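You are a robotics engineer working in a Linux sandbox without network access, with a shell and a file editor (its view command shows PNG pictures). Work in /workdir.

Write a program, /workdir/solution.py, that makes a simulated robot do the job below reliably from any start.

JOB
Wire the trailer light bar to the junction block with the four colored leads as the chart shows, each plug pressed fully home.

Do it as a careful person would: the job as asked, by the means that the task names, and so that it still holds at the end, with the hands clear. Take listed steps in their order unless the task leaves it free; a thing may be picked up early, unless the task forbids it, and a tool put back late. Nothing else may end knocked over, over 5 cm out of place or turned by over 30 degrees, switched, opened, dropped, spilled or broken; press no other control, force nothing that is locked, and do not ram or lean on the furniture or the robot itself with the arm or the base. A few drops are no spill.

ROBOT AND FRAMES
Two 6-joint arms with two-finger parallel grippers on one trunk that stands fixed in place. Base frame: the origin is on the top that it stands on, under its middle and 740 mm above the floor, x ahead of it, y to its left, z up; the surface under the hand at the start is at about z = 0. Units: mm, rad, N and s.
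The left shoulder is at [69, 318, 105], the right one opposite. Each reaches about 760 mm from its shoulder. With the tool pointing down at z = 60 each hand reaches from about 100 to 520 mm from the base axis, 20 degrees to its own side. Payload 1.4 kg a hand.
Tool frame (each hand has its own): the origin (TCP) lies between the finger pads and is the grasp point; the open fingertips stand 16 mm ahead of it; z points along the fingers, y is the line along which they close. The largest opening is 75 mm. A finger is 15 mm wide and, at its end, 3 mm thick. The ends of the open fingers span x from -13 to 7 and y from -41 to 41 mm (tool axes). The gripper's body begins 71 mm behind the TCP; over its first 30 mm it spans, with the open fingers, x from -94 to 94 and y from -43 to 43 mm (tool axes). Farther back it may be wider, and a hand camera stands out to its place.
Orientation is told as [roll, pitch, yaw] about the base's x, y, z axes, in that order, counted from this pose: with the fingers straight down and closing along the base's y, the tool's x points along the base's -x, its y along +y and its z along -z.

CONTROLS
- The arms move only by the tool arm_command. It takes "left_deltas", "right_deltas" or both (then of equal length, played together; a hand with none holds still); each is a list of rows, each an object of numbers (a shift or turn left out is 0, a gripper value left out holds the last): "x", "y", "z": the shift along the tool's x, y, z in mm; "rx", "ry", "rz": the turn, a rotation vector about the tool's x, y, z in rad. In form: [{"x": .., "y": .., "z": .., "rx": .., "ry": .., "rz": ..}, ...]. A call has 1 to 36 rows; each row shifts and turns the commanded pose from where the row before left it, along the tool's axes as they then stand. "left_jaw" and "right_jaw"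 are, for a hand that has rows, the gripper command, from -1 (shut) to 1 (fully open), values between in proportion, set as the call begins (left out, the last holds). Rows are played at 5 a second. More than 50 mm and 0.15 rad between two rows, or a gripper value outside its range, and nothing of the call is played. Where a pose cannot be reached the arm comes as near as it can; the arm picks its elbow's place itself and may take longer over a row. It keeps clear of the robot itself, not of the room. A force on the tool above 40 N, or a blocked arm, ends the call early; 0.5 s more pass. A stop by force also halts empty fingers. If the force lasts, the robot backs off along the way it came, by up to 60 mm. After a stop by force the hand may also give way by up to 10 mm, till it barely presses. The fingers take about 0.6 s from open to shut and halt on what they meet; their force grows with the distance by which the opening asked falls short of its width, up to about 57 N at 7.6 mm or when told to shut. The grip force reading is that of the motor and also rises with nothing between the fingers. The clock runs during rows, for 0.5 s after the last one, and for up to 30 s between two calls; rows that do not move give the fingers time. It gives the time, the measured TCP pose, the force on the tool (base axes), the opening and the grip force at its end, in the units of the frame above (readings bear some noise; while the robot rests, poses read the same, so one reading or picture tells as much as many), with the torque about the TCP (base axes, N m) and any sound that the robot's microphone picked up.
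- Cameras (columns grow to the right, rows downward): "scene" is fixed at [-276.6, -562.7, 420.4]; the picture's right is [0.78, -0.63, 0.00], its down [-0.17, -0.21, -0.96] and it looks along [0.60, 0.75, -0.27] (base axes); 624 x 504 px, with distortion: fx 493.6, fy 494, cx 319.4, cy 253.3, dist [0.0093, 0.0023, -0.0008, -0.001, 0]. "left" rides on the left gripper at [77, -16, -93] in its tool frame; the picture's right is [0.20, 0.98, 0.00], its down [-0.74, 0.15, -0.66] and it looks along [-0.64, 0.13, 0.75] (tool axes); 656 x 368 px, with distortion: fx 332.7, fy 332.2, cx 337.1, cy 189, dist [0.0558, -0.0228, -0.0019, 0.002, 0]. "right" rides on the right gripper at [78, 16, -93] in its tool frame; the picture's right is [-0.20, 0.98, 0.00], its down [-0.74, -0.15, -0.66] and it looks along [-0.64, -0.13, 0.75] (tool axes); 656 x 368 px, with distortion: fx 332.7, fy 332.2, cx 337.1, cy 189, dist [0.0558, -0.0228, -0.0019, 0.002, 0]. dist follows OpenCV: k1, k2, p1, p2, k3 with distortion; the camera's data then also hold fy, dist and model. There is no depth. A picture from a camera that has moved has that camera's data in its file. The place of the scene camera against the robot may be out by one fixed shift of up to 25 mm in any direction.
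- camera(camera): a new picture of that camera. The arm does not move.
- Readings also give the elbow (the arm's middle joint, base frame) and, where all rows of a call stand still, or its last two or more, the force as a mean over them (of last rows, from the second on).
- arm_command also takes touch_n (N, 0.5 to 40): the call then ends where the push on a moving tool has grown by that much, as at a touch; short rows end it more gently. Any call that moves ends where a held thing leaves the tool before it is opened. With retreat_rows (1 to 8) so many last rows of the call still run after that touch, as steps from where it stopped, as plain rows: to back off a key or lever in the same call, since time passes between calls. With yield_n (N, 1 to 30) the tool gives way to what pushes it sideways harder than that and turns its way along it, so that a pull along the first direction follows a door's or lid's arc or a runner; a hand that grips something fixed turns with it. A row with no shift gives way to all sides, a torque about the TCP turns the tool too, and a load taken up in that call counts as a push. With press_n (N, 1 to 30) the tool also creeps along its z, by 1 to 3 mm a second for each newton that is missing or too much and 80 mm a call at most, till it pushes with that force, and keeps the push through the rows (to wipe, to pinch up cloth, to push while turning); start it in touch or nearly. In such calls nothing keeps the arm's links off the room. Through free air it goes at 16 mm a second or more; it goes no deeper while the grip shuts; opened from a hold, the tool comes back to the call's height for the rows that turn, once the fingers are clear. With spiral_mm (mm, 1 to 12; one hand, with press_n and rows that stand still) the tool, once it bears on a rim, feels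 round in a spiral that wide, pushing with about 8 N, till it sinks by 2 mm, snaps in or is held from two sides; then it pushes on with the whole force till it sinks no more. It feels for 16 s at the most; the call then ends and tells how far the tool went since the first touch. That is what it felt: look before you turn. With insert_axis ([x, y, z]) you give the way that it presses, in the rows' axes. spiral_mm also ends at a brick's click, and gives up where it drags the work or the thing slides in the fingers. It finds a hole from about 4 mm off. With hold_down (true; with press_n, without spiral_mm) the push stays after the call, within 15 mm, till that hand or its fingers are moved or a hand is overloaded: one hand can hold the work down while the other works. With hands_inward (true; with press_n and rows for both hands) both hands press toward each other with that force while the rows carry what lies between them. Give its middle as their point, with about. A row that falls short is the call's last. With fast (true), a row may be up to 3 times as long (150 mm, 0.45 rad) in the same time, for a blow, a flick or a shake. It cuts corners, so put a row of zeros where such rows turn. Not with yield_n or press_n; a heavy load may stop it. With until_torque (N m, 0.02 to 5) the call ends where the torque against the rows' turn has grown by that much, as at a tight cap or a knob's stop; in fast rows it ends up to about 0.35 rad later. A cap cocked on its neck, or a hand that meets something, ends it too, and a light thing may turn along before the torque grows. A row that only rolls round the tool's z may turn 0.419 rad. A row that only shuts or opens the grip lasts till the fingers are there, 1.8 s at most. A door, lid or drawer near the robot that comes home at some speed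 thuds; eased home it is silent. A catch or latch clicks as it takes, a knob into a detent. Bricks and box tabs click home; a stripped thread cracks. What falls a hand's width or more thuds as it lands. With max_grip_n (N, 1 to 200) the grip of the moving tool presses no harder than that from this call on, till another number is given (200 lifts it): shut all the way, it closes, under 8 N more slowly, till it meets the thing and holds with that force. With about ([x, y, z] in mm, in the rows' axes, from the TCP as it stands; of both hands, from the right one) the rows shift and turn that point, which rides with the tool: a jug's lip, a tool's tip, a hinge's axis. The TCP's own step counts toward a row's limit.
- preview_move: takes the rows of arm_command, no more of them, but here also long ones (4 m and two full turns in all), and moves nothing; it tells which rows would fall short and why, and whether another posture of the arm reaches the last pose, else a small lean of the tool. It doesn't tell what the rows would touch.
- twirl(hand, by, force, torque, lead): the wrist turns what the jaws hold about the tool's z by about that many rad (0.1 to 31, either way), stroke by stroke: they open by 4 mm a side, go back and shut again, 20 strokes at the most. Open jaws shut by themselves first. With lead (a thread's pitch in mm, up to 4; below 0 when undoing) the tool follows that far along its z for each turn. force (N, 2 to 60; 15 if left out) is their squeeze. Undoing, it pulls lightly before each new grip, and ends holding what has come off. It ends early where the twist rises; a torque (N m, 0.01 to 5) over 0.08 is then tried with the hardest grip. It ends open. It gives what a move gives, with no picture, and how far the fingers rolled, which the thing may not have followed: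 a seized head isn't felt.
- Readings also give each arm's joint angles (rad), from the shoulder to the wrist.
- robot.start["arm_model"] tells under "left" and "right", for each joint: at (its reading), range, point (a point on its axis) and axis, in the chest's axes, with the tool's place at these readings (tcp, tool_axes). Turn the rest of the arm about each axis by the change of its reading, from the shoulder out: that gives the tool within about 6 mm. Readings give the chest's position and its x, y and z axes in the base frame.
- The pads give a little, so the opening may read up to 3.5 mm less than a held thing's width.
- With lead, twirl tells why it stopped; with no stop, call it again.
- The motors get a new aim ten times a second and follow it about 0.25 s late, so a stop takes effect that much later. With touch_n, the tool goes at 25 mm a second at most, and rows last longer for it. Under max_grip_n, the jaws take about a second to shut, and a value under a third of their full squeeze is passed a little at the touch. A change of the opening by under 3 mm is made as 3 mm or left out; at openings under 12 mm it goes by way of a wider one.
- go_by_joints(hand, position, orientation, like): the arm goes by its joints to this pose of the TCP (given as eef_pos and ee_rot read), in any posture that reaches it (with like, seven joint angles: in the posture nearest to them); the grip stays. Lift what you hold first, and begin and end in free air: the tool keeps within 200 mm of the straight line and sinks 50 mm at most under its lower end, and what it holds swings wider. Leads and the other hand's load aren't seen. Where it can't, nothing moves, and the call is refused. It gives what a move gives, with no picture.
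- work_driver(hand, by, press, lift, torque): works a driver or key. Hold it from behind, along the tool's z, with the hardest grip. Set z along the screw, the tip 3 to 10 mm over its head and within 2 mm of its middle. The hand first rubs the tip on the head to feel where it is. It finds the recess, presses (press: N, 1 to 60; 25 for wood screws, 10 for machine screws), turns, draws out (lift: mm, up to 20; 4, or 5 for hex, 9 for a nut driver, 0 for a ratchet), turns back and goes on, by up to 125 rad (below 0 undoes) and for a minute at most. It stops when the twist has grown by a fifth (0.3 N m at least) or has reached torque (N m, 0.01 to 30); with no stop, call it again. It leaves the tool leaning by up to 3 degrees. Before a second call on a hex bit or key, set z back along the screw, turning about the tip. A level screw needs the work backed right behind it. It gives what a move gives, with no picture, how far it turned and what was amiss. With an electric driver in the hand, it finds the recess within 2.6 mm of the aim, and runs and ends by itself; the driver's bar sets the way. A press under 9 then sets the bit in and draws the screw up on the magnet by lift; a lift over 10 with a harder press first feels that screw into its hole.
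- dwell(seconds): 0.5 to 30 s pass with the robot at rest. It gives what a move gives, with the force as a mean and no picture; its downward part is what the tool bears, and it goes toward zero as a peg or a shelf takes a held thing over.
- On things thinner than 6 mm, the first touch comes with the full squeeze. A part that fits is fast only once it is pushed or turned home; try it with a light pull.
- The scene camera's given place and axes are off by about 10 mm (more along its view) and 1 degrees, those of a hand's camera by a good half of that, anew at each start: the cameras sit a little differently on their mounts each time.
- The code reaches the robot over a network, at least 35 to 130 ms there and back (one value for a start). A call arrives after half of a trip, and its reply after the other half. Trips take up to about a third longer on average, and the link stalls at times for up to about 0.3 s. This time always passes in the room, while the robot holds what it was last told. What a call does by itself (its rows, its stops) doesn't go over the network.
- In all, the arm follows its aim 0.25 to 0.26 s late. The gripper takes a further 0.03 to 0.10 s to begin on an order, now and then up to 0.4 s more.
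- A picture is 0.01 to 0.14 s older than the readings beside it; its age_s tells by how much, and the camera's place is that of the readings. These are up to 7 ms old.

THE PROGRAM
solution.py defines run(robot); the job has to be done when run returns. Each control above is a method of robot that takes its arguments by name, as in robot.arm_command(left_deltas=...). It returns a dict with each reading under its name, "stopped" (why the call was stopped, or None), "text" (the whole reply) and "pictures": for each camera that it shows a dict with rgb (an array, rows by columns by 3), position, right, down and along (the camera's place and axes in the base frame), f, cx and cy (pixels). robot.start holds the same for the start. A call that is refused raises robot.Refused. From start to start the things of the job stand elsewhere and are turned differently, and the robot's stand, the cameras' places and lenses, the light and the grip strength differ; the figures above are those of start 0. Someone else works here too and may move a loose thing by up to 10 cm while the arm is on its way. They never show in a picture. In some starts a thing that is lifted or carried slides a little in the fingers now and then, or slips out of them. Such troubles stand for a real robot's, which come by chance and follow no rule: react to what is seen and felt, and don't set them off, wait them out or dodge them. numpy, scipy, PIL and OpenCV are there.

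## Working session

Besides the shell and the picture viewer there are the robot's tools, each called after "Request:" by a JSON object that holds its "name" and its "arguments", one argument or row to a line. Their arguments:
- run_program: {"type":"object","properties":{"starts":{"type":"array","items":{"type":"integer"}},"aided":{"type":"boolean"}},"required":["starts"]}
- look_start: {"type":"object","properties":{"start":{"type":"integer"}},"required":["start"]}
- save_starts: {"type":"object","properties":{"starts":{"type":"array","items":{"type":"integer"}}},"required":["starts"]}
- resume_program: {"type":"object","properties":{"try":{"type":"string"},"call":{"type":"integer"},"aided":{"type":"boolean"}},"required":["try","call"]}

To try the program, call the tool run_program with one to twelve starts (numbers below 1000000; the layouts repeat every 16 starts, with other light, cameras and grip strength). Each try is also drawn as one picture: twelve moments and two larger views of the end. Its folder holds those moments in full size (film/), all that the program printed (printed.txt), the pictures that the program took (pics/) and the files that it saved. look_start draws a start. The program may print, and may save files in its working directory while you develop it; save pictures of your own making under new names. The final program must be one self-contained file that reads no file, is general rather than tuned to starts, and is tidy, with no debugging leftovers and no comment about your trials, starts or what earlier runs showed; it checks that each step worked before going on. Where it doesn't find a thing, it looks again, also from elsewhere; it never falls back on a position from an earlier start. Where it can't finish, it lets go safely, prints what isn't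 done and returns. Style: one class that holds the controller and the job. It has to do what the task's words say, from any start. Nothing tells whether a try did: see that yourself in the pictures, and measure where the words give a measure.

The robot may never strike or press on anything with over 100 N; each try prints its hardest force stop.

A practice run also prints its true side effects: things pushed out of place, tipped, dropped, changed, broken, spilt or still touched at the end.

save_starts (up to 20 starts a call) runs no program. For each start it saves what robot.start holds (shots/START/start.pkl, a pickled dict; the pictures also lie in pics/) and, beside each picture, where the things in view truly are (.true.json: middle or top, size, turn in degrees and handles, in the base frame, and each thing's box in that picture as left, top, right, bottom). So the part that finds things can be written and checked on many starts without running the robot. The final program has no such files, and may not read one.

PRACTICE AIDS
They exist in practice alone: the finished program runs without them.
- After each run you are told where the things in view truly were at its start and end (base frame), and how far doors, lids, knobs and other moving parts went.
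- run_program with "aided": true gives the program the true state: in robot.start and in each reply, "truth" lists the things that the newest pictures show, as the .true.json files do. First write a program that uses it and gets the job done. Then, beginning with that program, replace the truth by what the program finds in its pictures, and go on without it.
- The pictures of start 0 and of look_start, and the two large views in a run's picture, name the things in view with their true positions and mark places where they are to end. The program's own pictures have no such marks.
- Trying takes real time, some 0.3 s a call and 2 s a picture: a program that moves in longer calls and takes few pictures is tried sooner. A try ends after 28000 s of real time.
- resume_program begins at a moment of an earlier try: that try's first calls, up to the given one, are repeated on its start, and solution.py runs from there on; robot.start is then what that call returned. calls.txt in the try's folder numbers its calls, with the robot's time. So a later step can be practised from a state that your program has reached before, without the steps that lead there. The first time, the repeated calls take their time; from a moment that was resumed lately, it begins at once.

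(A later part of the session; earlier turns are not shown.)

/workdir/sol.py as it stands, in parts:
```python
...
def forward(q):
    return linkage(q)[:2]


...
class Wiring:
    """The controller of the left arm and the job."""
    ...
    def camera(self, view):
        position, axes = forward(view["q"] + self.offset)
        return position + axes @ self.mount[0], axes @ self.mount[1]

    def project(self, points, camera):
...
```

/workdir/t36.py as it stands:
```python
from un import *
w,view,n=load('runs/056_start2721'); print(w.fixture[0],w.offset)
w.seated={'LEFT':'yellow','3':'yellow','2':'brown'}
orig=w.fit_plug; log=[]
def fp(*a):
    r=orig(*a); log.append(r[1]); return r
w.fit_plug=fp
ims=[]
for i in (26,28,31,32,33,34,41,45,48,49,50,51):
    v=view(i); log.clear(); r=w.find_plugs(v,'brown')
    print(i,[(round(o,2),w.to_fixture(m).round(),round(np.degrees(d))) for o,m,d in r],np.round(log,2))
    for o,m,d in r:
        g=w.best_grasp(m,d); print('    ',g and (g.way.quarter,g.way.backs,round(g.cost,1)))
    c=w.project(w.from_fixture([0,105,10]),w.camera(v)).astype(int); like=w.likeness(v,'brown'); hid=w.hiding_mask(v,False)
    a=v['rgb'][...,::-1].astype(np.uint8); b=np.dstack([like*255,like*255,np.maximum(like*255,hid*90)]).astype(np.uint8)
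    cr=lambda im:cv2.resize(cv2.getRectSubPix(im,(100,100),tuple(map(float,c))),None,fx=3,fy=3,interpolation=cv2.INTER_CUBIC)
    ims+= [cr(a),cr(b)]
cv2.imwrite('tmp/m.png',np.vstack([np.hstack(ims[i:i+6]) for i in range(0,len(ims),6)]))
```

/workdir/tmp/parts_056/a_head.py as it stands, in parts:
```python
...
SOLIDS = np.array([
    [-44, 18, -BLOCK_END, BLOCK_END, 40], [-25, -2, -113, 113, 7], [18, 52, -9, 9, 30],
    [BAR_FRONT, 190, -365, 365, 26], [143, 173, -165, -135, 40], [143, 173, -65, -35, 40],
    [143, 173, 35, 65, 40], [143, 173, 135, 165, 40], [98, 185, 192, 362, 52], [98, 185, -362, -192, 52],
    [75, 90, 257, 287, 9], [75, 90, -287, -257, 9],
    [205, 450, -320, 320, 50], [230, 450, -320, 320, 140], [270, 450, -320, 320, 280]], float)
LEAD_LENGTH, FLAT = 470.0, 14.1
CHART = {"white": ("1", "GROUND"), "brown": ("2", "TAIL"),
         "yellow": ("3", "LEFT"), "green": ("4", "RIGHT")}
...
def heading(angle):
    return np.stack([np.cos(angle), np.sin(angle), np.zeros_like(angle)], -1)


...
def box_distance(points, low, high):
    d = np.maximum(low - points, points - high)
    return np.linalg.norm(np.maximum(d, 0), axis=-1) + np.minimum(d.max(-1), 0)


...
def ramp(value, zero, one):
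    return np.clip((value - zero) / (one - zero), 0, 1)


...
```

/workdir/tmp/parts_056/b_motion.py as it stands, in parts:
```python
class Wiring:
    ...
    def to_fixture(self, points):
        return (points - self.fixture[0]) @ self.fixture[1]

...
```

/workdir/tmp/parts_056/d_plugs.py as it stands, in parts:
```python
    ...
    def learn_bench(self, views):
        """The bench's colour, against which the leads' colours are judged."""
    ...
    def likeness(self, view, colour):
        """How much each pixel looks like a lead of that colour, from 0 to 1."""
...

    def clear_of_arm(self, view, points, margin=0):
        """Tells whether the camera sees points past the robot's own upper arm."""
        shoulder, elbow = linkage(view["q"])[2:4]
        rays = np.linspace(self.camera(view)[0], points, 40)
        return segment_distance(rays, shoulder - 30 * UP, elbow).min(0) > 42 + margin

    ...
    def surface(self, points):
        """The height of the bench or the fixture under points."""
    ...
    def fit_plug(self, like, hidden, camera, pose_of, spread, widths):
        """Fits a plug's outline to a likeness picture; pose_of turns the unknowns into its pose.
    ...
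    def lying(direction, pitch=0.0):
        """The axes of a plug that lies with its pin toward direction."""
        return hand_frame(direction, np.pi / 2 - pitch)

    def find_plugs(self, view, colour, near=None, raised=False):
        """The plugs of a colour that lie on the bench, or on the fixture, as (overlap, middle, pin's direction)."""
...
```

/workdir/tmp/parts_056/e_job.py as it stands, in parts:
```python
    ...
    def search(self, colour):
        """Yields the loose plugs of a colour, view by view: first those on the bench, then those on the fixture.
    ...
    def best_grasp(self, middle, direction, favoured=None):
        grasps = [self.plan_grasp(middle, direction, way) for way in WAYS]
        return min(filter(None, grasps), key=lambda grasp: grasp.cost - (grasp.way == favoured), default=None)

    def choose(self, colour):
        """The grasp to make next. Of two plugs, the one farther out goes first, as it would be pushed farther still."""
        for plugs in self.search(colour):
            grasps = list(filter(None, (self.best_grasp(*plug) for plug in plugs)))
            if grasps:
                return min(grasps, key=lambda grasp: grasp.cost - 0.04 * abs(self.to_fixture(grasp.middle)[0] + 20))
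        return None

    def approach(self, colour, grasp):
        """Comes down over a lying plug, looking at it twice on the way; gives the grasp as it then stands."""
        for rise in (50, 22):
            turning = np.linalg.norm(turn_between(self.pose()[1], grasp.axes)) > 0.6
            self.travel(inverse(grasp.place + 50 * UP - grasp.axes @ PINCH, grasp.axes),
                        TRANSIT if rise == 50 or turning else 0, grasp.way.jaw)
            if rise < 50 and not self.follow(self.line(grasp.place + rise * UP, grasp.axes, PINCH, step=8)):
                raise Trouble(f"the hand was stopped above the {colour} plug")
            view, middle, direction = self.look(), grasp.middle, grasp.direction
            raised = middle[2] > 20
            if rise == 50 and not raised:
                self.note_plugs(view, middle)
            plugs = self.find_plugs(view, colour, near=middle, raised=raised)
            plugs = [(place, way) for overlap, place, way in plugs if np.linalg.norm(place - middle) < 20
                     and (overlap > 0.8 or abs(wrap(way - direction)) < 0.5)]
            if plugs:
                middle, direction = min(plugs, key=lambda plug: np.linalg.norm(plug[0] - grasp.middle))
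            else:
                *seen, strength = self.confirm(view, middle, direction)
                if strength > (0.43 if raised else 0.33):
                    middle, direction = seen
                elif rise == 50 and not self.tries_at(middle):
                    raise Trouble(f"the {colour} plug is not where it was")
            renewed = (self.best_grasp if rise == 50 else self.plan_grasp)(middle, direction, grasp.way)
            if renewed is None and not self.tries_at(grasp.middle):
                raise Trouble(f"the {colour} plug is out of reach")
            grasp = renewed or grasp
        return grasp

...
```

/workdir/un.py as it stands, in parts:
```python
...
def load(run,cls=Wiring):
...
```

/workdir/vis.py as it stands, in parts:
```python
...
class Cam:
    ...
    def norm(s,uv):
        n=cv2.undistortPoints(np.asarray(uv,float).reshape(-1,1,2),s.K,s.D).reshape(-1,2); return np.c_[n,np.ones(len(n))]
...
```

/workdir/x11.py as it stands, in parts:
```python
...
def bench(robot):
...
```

```bash
cd /workdir; sed -n 78,175p parts/d_plugs.py; cat > t38.py <<'E'
# benchmark of find_plugs variants on dev runs: t38.py MODULE OUT runs...
import sys,glob,pickle,re,importlib,numpy as np,cv2
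cv2.setNumThreads(1)
M=importlib.import_module(sys.argv[1])
class Fake:
    def __init__(s,st): s.start=st
out=[]
for run in sys.argv[3:]:
    d=pickle.load(open(run+'/views.pkl','rb')); w=M.Wiring(Fake(d['start'])); V=d['views']
    col={}; c=None
    for l in open(run+'/log.txt'):
        m=re.match(r"SNAP \d+ call \d+ connect \['(\w+)'",l)
        if m: c=m[1]
        if l.startswith('  LOOK'): col[int(l.split()[1])]=c
    dec=lambda v:dict(v,rgb=cv2.imdecode(v['rgb'],1)[...,::-1].astype(np.float32))
    last=V[-1]; w.offset,w.mount,w.fixture=last['offset'],last['mount'],last['fixture']
    w.learn_bench([dec(v) for v in V[:7]]); f=w.fixture[0]; sh=f-[259.5,270 if f[1]>245 else 220,0]
    for i,v in enumerate(V):
        if v['by'] not in('view_of','approach') or i<7 or len(v['seated'])==8: continue
        c=col[i]; w.seated=v['seated']; v=dec(v)
        T=[np.array(t['centre'])+sh for t in v['truth'] if 'plug' in t['name'] and c in t['name'] and t['centre'][2]<25]
        near=None
        if v['by']=='approach':
            p=M.forward(v['q']+w.offset)[0]
            if not T: continue
            near=min(T,key=lambda t:np.linalg.norm(t-p))
            if np.linalg.norm((near-p)[:2])>70: continue
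        r=w.find_plugs(v,c,near)
        out.append((run,i,v['by'],c,T if near is None else [near],T,r))
pickle.dump(out,open(sys.argv[2],'wb'))
E
cat > t39.py <<'E'
import sys,pickle,glob,numpy as np
from collections import defaultdict
D={n:sum((pickle.load(open(f,'rb')) for f in sorted(glob.glob(f'tmp/b_{n}_*.pkl'))),[]) for n in sys.argv[1:]}
dirs=defaultdict(list)
for n,rows in D.items():
    for run,i,by,c,S,T,r in rows:
        for o,m,d in r:
            for t in T:
                if np.linalg.norm((t-m)[:2])<6: dirs[run,tuple((t[:2]/1).round())].append(np.exp(1j*d)*o**4)
R={}
for n,rows in D.items():
    R[n]={}
    for by0 in('view_of','approach'):
        tp=nr=fp=fl=tot=0; err=[]
        for run,i,by,c,S,T,r in rows:
            if by!=by0: continue
            tot+=len(S); tags=[]
            for o,m,d in r:
                g=[np.linalg.norm((t-m)[:2]) for t in T]+[99]; k=int(np.argmin(g))
                if g[k]<6:
                    if abs(np.angle(np.exp(1j*d)/np.sum(dirs[run,tuple(T[k][:2].round())])))>0.6: fl+=1; tags.append('flip')
                    else: tp+=1; err.append(g[k]); tags.append('ok')
                elif g[k]<15: nr+=1; tags.append('near')
                else: fp+=1; tags.append('FP')
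            R[n][run,i,by,c]=sorted(tags)
        print(n,by0,'true',tot,'ok',tp,'flip',fl,'near',nr,'FP',fp,'err',round(np.mean(err),2))
if len(D)==2:
    a,b=R.values()
    for k in a:
        if a[k]!=b[k] and (b[k].count('ok')<a[k].count('ok') or len(b[k])-b[k].count('ok')>len(a[k])-a[k].count('ok')): print(k,a[k],b[k])
E
cat > bench.sh <<'E'
# bench.sh NAME : benchmarks the current sol.py
cp sol.py v_$1.py
OMP_NUM_THREADS=1 OPENBLAS_NUM_THREADS=1 python t38.py v_$1 tmp/b_$1_a.pkl runs/053_start* &
OMP_NUM_THREADS=1 OPENBLAS_NUM_THREADS=1 python t38.py v_$1 tmp/b_$1_b.pkl runs/054_start* ; wait; rm v_$1.py
E
time sh bench.sh old; python t39.py old
```

```text
        height = np.zeros(u.shape)
        for u0, u1, v0, v1, top in SOLIDS:
            height = np.maximum(height, top * ((u > u0) & (u < u1) & (v > v0) & (v < v1)))
        return height + self.fixture[0][2]

    def fit_plug(self, like, hidden, camera, pose_of, spread, widths):
        """Fits a plug's outline to a likeness picture; pose_of turns the unknowns into its pose.

        Gives the unknowns and the overlap of outline and picture, from 0 to 1.
        """
        def outline(x, pixels):
            centre, axes = pose_of(x)
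            return [hull_distance(self.project(centre + part @ axes.T, camera), pixels) for part in PLUG]

        def errors(x):
            drawn = ramp(np.min(outline(x[:-1], pixels)[:3], 0) - x[-1], width * scale, -width * scale)
            return drawn - seen

        spread = np.append(spread, 0.35)
        x = np.zeros(len(spread))
        for width in widths:
            centre, axes = pose_of(x[:-1])
            scale = self.lens[0, 0] / max((centre - camera[0]) @ camera[1][:, 2], 60)
            corners = self.project(centre + np.vstack(PLUG) @ axes.T, camera)
            low = np.maximum(corners.min(0) - 6 * scale, 0).astype(int)
            high = np.minimum(corners.max(0) + 6 * scale, self.size).astype(int)
            stride = max(1, int(width * scale / 1.5))
            pixels = np.mgrid[low[0]:max(high[0], low[0]):stride, low[1]:max(high[1], low[1]):stride].reshape(2, -1).T
            parts = outline(x[:-1], pixels)
            near = (np.min(parts[:3], 0) < (3 + width) * scale) & (parts[3] > 0.5 * scale)
            pixels = pixels[near & (hidden[pixels[:, 1], pixels[:, 0]] == 0)]
            if len(pixels) * stride ** 2 < 250 * scale ** 2:
                return x[:-1], 0.0
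            seen = like[pixels[:, 1], pixels[:, 0]]
            for _ in range(5):
                e = errors(x)
                jacobian = np.stack([(errors(x + 0.01 * step) - e) / 0.01 for step in np.diag(spread)], 1)
                gain = 2.0 * stride ** 2
                normal = gain * jacobian.T @ jacobian + np.eye(len(x))
                step = np.linalg.solve(normal, gain * jacobian.T @ e + x / spread)
                x = np.clip(x - spread * np.clip(step, -0.7, 0.7), -2.5 * spread, 2.5 * spread)
        drawn = errors(x) + seen
        return x[:-1], np.minimum(drawn, seen).sum() / (np.maximum(drawn, seen).sum() + 1e-6)

    @staticmethod
    def lying(direction, pitch=0.0):
        """The axes of a plug that lies with its pin toward direction."""
        return hand_frame(direction, np.pi / 2 - pitch)

    def find_plugs(self, view, colour, near=None, raised=False):
        """The plugs of a colour that lie on the bench, or on the fixture, as (overlap, middle, pin's direction)."""
        camera, like, hidden = self.camera(view), self.likeness(view, colour), self.hiding_mask(view, raised)
        x, y = np.mgrid[20:470:2, -250:780:2] if near is None else np.mgrid[-40:41:2, -40:41:2] + near[:2, None, None]
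        points = np.stack([x, y, np.zeros(x.shape)], -1)
        points[..., 2] = self.surface(points) + 7
        pixels = self.project(points, camera)
        valid = self.in_picture(pixels) & (unit(points - camera[0])[..., 2] < -0.55) & (np.hypot(x, y) > 60)
        valid &= (points[..., 2] > self.fixture[0][2] + 25) == raised
        if colour == "white":
            valid &= self.to_fixture(points)[..., 0] < BAR_FRONT - 4
        top = sample(cv2.GaussianBlur(like * (1 - hidden), (0, 0), 1), pixels) * valid
        core = cv2.GaussianBlur(top, (0, 0), 2.0)
        score = core - cv2.GaussianBlur(top, (0, 0), 8.0)
        peaks = np.argwhere((core > 0.55) & (score > 0.25) & (score == cv2.dilate(score, np.ones((9, 9)))))

        def attempt(middle, direction):
            fit, overlap = self.fit_plug(like, hidden, camera,
                                         lambda x: (middle + x[:3], self.lying(direction + x[3], x[4])),
                                         [8, 8, 0.5, 0.4, 0.03], (3.0, 1.8, 0.8))
            return overlap, middle + fit[:3], direction + fit[3]

        def best_of(fits):
            return max(fits, key=lambda fit: fit[0])

        found = []
        for i, j in sorted(peaks, key=lambda p: -score[tuple(p)])[:8]:
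            start = points[i, j]
            offsets = points[..., :2] - start[:2]
            weight = top * np.exp(-(offsets ** 2).sum(-1) / 500)
            axis = np.angle((weight * (offsets @ [1, 1j]) ** 2).sum()) / 2
            best = best_of(attempt(start, axis + swing) for swing in (0, np.pi))
            if 0.4 < best[0] < 0.8:
                best = best_of([best] + [attempt(start, axis + swing) for swing in (0.9, 2.2, -0.9, -2.2)])
            if best[0] > 0.5:
                best = best_of([best, attempt(best[1], best[2] + np.pi)])
            found.append(best)
        plugs = []
        for overlap, middle, direction in sorted(found, key=lambda fit: -fit[0]):
            ends = self.project(middle + np.outer([-12, 0, 12], heading(direction)), camera)
            whole = self.in_picture(ends).all() and not sample(hidden, ends).any() and self.clear_of_arm(view, middle)
            if whole and overlap > 0.66 and all(np.linalg.norm(middle - other[1]) > 12 for other in plugs):
                plugs.append((overlap, middle, direction))
        return plugs

    @staticmethod
    def outline(ball, axes, eye):
        """Points on the edges of plugs, given by the middle of the pin's round end, and the edges' normals."""
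        ball, (front, side, axis) = ball[:, None], np.moveaxis(axes[:, None], -1, 0)
old view_of true 413 ok 352 flip 6 near 9 FP 25 err 2.91
old approach true 544 ok 623 flip 4 near 24 FP 18 err 1.92
real	5m27.812s
user	10m35.768s
sys	0m0.610s
```

```bash
cd /workdir; python - <<'E'
p='parts/d_plugs.py'; s=open(p).read()
s=s.replace('''        def attempt(middle, direction):
            fit, overlap = self.fit_plug(like, hidden, camera,
                                         lambda x: (middle + x[:3], self.lying(direction + x[3], x[4])),
                                         [8, 8, 0.5, 0.4, 0.03], (3.0, 1.8, 0.8))
            return overlap, middle + fit[:3], direction + fit[3]
''','''        covered = hidden if raised else hidden | self.crossing_mask(view, colour)

        def attempt(middle, direction):
            fit, overlap = self.fit_plug(like, covered, camera,
                                         lambda x: (middle + x[:3], self.lying(direction + x[3], x[4])),
                                         [8, 8, 0.5, 0.4, 0.03], (3.0, 1.8, 0.8))
            middle, direction = middle + fit[:3], direction + fit[3]
            in_wall = self.surface(middle + np.outer([-12, 12], heading(direction))).max() > middle[2] + 15
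            return 0.0 if in_wall else overlap, middle, direction
''')
s=s.replace('''cv2.dilate(score, np.ones((9, 9)))))

        covered''','''cv2.dilate(score, np.ones((9, 9)))))
        covered''')
s=s.replace('''    def clear_of_arm(''','''    def crossing_mask(self, view, colour):
        """The pixels of other leads, which may lie across a plug of that colour."""
        others = np.max([self.likeness(view, other) for other in CHART if other != colour], 0)
        return cv2.dilate((others > 0.6).astype(np.uint8), np.ones((3, 3)))

    def clear_of_arm(''')
open(p,'w').write(s)
E
sh build.sh; python t36.py | cut -c1-200; time sh bench.sh v1; python t39.py old v1
```

```text
[283.74 271.57   2.52] [-0.   -0.01 -0.01 -0.1   0.01  0.02]
26 [(np.float64(0.86), array([ 24., 112.,   7.]), 212)] [0.79 0.86 0.79 0.57 0.6  0.36 0.46 0.29 0.33 0.39 0.34 0.6  0.59 0.54 0.33 0.42 0.42 0.58]
     (0, (8.5,), np.float64(0.9))
28 [(np.float64(0.8), array([ 15., 110.,   7.]), 211)] [0.74 0.8  0.78 0.52 0.5  0.22 0.49 0.33 0.22 0.53 0.53 0.47 0.45 0.35 0.32 0.42 0.47 0.5  0.5  0.53 0.53 0.61 0.55 0.62 0.58 0.53 0.31 0.38 0.57
 0.5  0.3  0.26 0.39 0.3  0.52 0.54 0.28 0.46 0.52 0.25 0.54]
     (0, (8.5,), np.float64(0.6))
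31 [(np.float64(0.91), array([  3., 102.,  14.]), 0)] [0.91 0.8  0.8  0.7  0.57 0.49 0.4  0.45 0.39 0.64]
     (3, (0,), np.float64(4.3))
32 [(np.float64(0.85), array([  2., 104.,  14.]), 183)] [0.74 0.85 0.73 0.57 0.53 0.57 0.36 0.36 0.4  0.59]
     (1, (0,), np.float64(4.0))
33 [(np.float64(0.85), array([  4., 101.,   7.]), 184)] [0.78 0.85 0.76 0.5  0.49 0.44 0.56 0.4  0.46 0.4 ]
     (1, (0,), np.float64(4.6))
34 [(np.float64(0.9), array([  3., 101.,  14.]), 177)] [0.69 0.9  0.71 0.64 0.88 0.71]
     (1, (0,), np.float64(4.3))
41 [(np.float64(0.81), array([  7., 101.,   7.]), 181)] [0.72 0.81 0.71 0.67 0.81 0.72 0.5  0.53]
     (1, (0,), np.float64(4.6))
45 [(np.float64(0.8), array([  5., 105.,  15.]), 182)] [0.73 0.79 0.78 0.55 0.65 0.57 0.72 0.69 0.8  0.77 0.61 0.59 0.47 0.72 0.5  0.49]
     (1, (0,), np.float64(4.0))
48 [] [0.83 0.77 0.75 0.62 0.5  0.39 0.33 0.39 0.35 0.57]
49 [(np.float64(0.79), array([  3., 100.,  14.]), 180), (np.float64(0.67), array([14., 99.,  7.]), -7)] [0.74 0.79 0.83 0.7  0.63 0.72 0.73 0.67 0.56 0.58 0.35 0.41 0.48 0.66]
     (1, (0,), np.float64(4.3))
     (3, (0,), np.float64(4.2))
50 [(np.float64(0.87), array([  2., 102.,  14.]), 182)] [0.79 0.87 0.78 0.58 0.51 0.53 0.52 0.48 0.37 0.77]
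     (1, (0,), np.float64(4.3))
51 [(np.float64(0.73), array([ -0., 103.,  14.]), 181)] [0.69 0.73 0.73 0.76 0.57 0.62 0.64 0.41 0.43 0.35 0.33 0.38 0.41]
     (1, (0,), np.float64(4.3))
old view_of true 413 ok 352 flip 6 near 9 FP 25 err 2.91
old approach true 544 ok 623 flip 4 near 24 FP 18 err 1.92
v1 view_of true 413 ok 355 flip 7 near 9 FP 36 err 2.94
v1 approach true 544 ok 633 flip 9 near 25 FP 19 err 1.92
('runs/053_start56', 31, 'view_of', 'brown') ['ok'] ['FP', 'ok']
('runs/053_start57', 55, 'view_of', 'brown') [] ['near']
('runs/053_start57', 69, 'view_of', 'green') [] ['FP']
('runs/053_start57', 77, 'view_of', 'white') ['FP', 'ok', 'ok'] ['FP', 'FP', 'ok', 'ok']
('runs/053_start57', 95, 'view_of', 'white') [] ['FP']
('runs/053_start57', 96, 'view_of', 'brown') ['FP', 'ok'] ['FP', 'flip']
('runs/053_start62', 13, 'view_of', 'yellow') ['ok'] ['FP', 'ok']
('runs/054_start59', 25, 'view_of', 'brown') ['ok'] ['FP', 'ok']
('runs/054_start64', 13, 'view_of', 'yellow') ['ok'] ['FP', 'ok']
('runs/054_start65', 52, 'view_of', 'brown') ['ok'] ['FP', 'ok']
('runs/054_start65', 99, 'view_of', 'brown') ['ok'] ['FP', 'ok']
('runs/054_start73', 46, 'view_of', 'white') ['FP', 'ok', 'ok'] ['FP', 'FP', 'ok', 'ok']
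('runs/054_start77', 66, 'view_of', 'white') ['ok'] ['FP', 'ok']
('runs/054_start77', 70, 'view_of', 'white') ['ok'] ['FP', 'ok']
('runs/054_start77', 74, 'view_of', 'white') ['ok'] ['FP', 'ok']
('runs/053_start50', 29, 'approach', 'brown') ['ok'] ['flip']
('runs/053_start57', 62, 'approach', 'brown') [] ['FP']
('runs/053_start58', 8, 'approach', 'yellow') ['ok', 'ok'] ['near', 'ok']
('runs/053_start58', 36, 'approach', 'green') ['ok', 'ok'] ['flip', 'ok']
('runs/053_start61', 47, 'approach', 'green') ['ok', 'ok'] ['ok']
('runs/053_start61', 48, 'approach', 'green') ['ok', 'ok'] ['ok']
('runs/053_start62', 8, 'approach', 'yellow') ['ok', 'ok'] ['flip', 'ok']
('runs/053_start63', 33, 'approach', 'green') ['ok', 'ok'] ['ok']
('runs/054_start59', 32, 'approach', 'green') ['ok', 'ok'] ['ok']
('runs/054_start59', 33, 'approach', 'green') ['ok', 'ok'] ['ok']
('runs/054_start60', 30, 'approach', 'brown') ['ok'] ['FP', 'ok']
('runs/054_start65', 21, 'approach', 'brown') ['ok'] ['near', 'ok']
('runs/054_start72', 32, 'approach', 'brown') ['ok'] ['flip']
('runs/054_start77', 39, 'approach', 'green') ['ok', 'ok'] ['ok']
('runs/054_start78', 39, 'approach', 'green') ['ok'] ['flip']
('runs/054_start79', 33, 'approach', 'green') ['ok', 'ok'] ['ok']
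real	4m53.806s
user	9m31.710s
sys	0m0.627s
```

```bash
cd /workdir; cat > t40.py <<'E'
import sys,pickle,glob,numpy as np,cv2
from sol import *
class Fake:
    def __init__(s,st): s.start=st
rows=sum((pickle.load(open(f,'rb')) for f in sorted(glob.glob(f'tmp/b_{sys.argv[1]}_*.pkl'))),[])
ims=[]
for a in sys.argv[2:]:
    r,i=a.split(':'); run='runs/'+r.replace('_','_start'); i=int(i)
    d=pickle.load(open(run+'/views.pkl','rb')); w=Wiring(Fake(d['start'])); V=d['views']
    dec=lambda v:dict(v,rgb=cv2.imdecode(v['rgb'],1)[...,::-1].astype(np.float32))
    last=V[-1]; w.offset,w.mount,w.fixture=last['offset'],last['mount'],last['fixture']; w.learn_bench([dec(v) for v in V[:7]])
    row=next(x for x in rows if x[:2]==(run,i)); v=dec(V[i]); c=row[3]; w.seated=v['seated']
    im=v['rgb'][...,::-1].astype(np.uint8).copy(); m=w.crossing_mask(v,c); like=w.likeness(v,c)
    b=np.dstack([like*255,like*255,np.maximum(like*255,m*160)]).astype(np.uint8); b[m>0,:2]//=3
    for o,mid,dr in row[6]:
        p=w.project(mid+np.outer([-14,24],heading(dr)),w.camera(v)).astype(int); cv2.arrowedLine(im,tuple(p[0].tolist()),tuple(p[1].tolist()),(255,0,255),1); cv2.putText(im,f'{o:.2f}',tuple(p[0].tolist()),0,0.45,(255,255,255),1)
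    cv2.putText(im,a,(3,360),0,0.5,(0,255,255),1); ims+=[im,b]
while len(ims)%4: ims.append(ims[0]*0)
cv2.imwrite('tmp/m.png',cv2.resize(np.vstack([np.hstack(ims[i:i+4]) for i in range(0,len(ims),4)]),None,fx=0.75,fy=0.75,interpolation=cv2.INTER_AREA))
E
python t40.py v1 053_50:29 053_58:36 053_61:47 053_62:8 054_72:32 054_78:39 054_77:66 054_64:13 054_59:25 053_57:96
```

```text
(no output)
```

View /workdir/tmp/m.png

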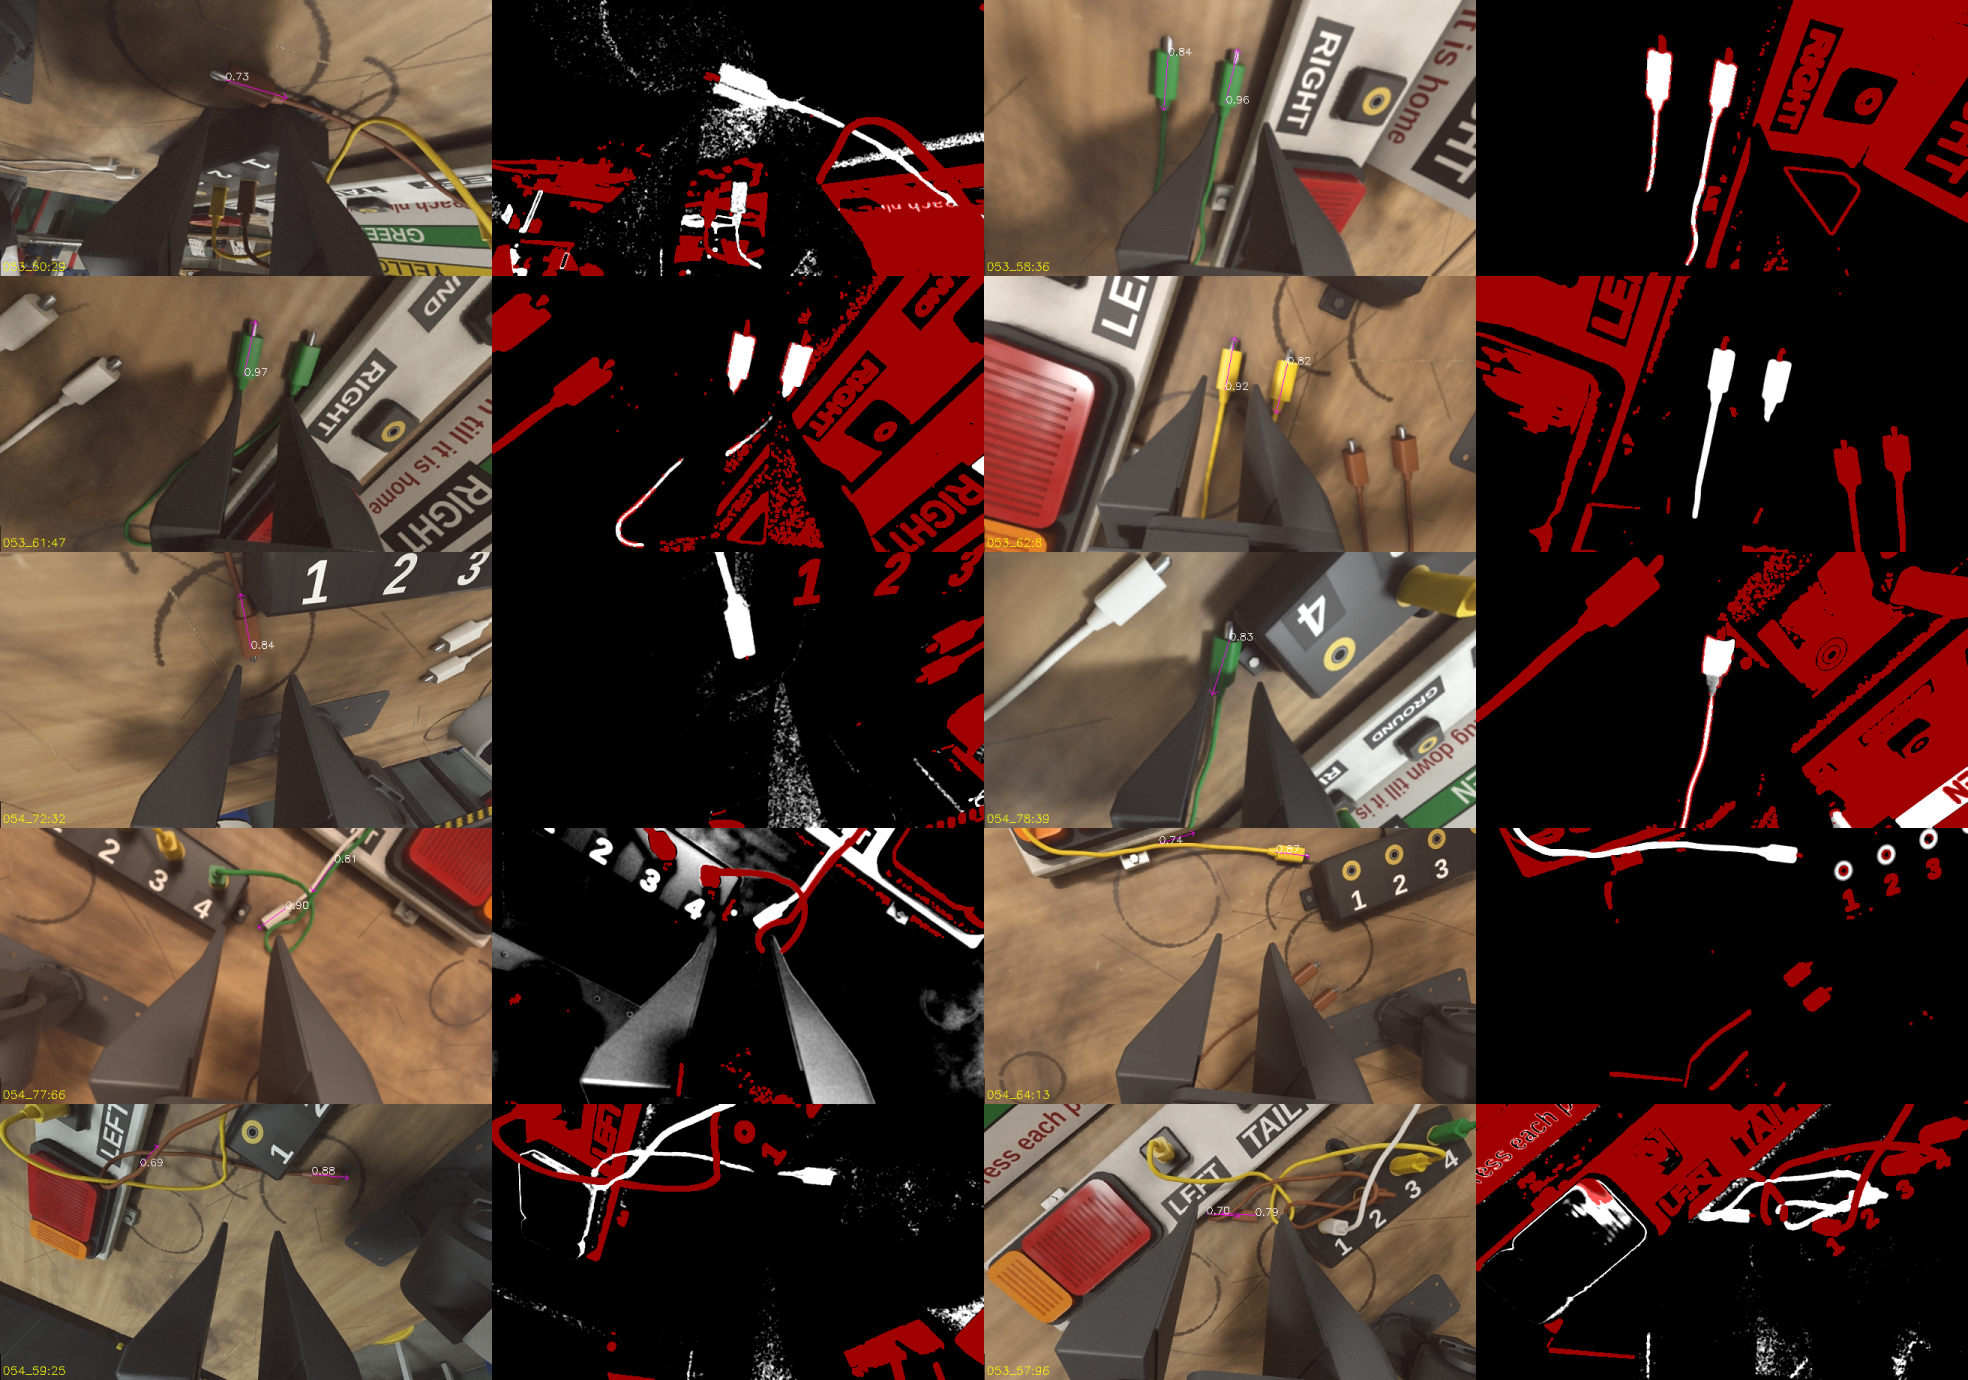

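```bash
cd /workdir; python - <<'E'
p='parts/d_plugs.py'; s=open(p).read()
s=s.replace('''        others = np.max([self.likeness(view, other) for other in CHART if other != colour], 0)
        return cv2.dilate((others > 0.6).astype(np.uint8), np.ones((3, 3)))
''','''        others = np.max([self.likeness(view, other) for other in CHART if other != colour], 0) > 0.6
        labels = cv2.connectedComponents(cv2.erode(others.astype(np.uint8), np.ones((3, 3))))[1]
        strands = (labels > 0) & (np.bincount(labels.ravel())[labels] > 250)
        return cv2.dilate(strands.astype(np.uint8), np.ones((5, 5)))
''')
s=s.replace('''            in_wall = self.surface(middle + np.outer([-12, 12], heading(direction))).max() > middle[2] + 15
            return 0.0 if in_wall else overlap, middle, direction
''','''            ends = self.to_fixture(middle + np.outer([-14, 14], heading(direction)))
            gap = min(box_distance(ends, [u0, v0, -50], [u1, v1, top]).min() for u0, u1, v0, v1, top in SOLIDS)
            return overlap * (1 - 0.5 * ramp(gap, -2, -10)), middle, direction
''')
open(p,'w').write(s)
E
sh build.sh; python t36.py | cut -c1-200; time sh bench.sh v2; python t39.py old v2
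```

```text
[283.74 271.57   2.52] [-0.   -0.01 -0.01 -0.1   0.01  0.02]
26 [(np.float64(0.86), array([ 24., 112.,   7.]), 212)] [0.78 0.86 0.78 0.57 0.6  0.33 0.42 0.32 0.27 0.34 0.24 0.6  0.59 0.39 0.33 0.43 0.41 0.54]
     (0, (8.5,), np.float64(0.9))
28 [(np.float64(0.8), array([ 15., 110.,   7.]), 211)] [0.74 0.8  0.78 0.52 0.5  0.22 0.49 0.33 0.22 0.53 0.53 0.47 0.45 0.35 0.32 0.42 0.47 0.5  0.5  0.53 0.53 0.61 0.55 0.62 0.58 0.53 0.31 0.38 0.57
 0.5  0.3  0.26 0.39 0.3  0.51 0.48 0.23 0.45 0.49 0.21 0.48]
     (0, (8.5,), np.float64(0.6))
31 [(np.float64(0.87), array([  3., 102.,  14.]), 2), (np.float64(0.69), array([ 12., 101.,   7.]), 3)] [0.87 0.8  0.8  0.69 0.57 0.49 0.4  0.45 0.39 0.64]
     (3, (0,), np.float64(4.3))
     (3, (0,), np.float64(4.6))
32 [(np.float64(0.84), array([  2., 104.,  14.]), 183)] [0.68 0.84 0.68 0.56 0.53 0.57 0.36 0.36 0.4  0.43]
     (1, (0,), np.float64(4.0))
33 [(np.float64(0.85), array([  4., 101.,   7.]), 184)] [0.72 0.85 0.71 0.51 0.49 0.44 0.56 0.4  0.46 0.4 ]
     (1, (0,), np.float64(4.6))
34 [(np.float64(0.9), array([  3., 101.,  14.]), 177)] [0.68 0.9  0.69 0.71 0.88 0.69]
     (1, (0,), np.float64(4.3))
41 [(np.float64(0.81), array([  7., 101.,   7.]), 181)] [0.72 0.81 0.71 0.67 0.81 0.72 0.5  0.53]
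     (1, (0,), np.float64(4.6))
45 [(np.float64(0.8), array([  5., 105.,  15.]), 182)] [0.73 0.79 0.78 0.55 0.65 0.57 0.72 0.69 0.8  0.77 0.61 0.59 0.47 0.72 0.5  0.49]
     (1, (0,), np.float64(4.0))
48 [] [0.83 0.77 0.75 0.62 0.5  0.39 0.33 0.39 0.35 0.57]
49 [(np.float64(0.78), array([  3., 100.,  14.]), 180)] [0.68 0.78 0.82 0.68 0.61 0.72 0.66 0.65 0.56 0.58 0.35 0.41 0.48 0.66]
     (1, (0,), np.float64(4.3))
50 [(np.float64(0.87), array([  2., 102.,  14.]), 182)] [0.72 0.87 0.71 0.57 0.51 0.53 0.52 0.48 0.37 0.77]
     (1, (0,), np.float64(4.3))
51 [] [0.63 0.62 0.66 0.65 0.5  0.51 0.47 0.39 0.41 0.36 0.33 0.37 0.41]
old view_of true 413 ok 352 flip 6 near 9 FP 25 err 2.91
old approach true 544 ok 623 flip 4 near 24 FP 18 err 1.92
v2 view_of true 413 ok 356 flip 6 near 8 FP 31 err 2.94
v2 approach true 544 ok 636 flip 4 near 25 FP 19 err 1.93
('runs/053_start56', 31, 'view_of', 'brown') ['ok'] ['FP', 'ok']
('runs/053_start57', 77, 'view_of', 'white') ['FP', 'ok', 'ok'] ['FP', 'FP', 'ok', 'ok']
('runs/053_start62', 13, 'view_of', 'yellow') ['ok'] ['FP', 'ok']
('runs/054_start65', 52, 'view_of', 'brown') ['ok'] ['FP', 'ok']
('runs/054_start73', 46, 'view_of', 'white') ['FP', 'ok', 'ok'] ['FP', 'FP', 'ok', 'ok']
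('runs/054_start77', 66, 'view_of', 'white') ['ok'] ['FP', 'ok']
('runs/054_start77', 70, 'view_of', 'white') ['ok'] ['FP', 'ok']
('runs/054_start77', 74, 'view_of', 'white') ['ok'] ['FP', 'ok']
('runs/053_start57', 62, 'approach', 'brown') [] ['near']
('runs/053_start61', 47, 'approach', 'green') ['ok', 'ok'] ['ok']
('runs/053_start61', 48, 'approach', 'green') ['ok', 'ok'] ['ok']
('runs/053_start63', 33, 'approach', 'green') ['ok', 'ok'] ['ok']
('runs/054_start60', 30, 'approach', 'brown') ['ok'] ['FP', 'ok']
('runs/054_start65', 21, 'approach', 'brown') ['ok'] ['near', 'ok']
real	4m53.120s
user	9m32.414s
sys	0m0.562s
```

```bash
cd /workdir; python - <<'E'
p='parts/e_job.py'; s=open(p).read()
old=s[s.index('    def choose(self, colour):'):s.index('    def approach(')]
new='''    def choose(self, colour):
        """The grasp to make next. Of two plugs, the one with less room around it goes first."""
        for plugs in self.search(colour):
            grasps = list(filter(None, (self.best_grasp(*plug) for plug in plugs)))
            if grasps:
                return min(grasps, key=lambda grasp: grasp.cost - 0.04 * abs(self.to_fixture(grasp.middle)[0] - AISLE))
        return None

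'''
s=s.replace(old,new); open(p,'w').write(s)
p='parts/a_head.py'; s=open(p).read()
s=s.replace('LEAD_LENGTH, FLAT = 470.0, 14.1','''# The middle of the free strip between the block and the arm's foot.
AISLE = -90.0
LEAD_LENGTH, FLAT = 470.0, 14.1''')
open(p,'w').write(s)
E
sh build.sh; cp stub.py solution.py
```

```text
(no output)
```

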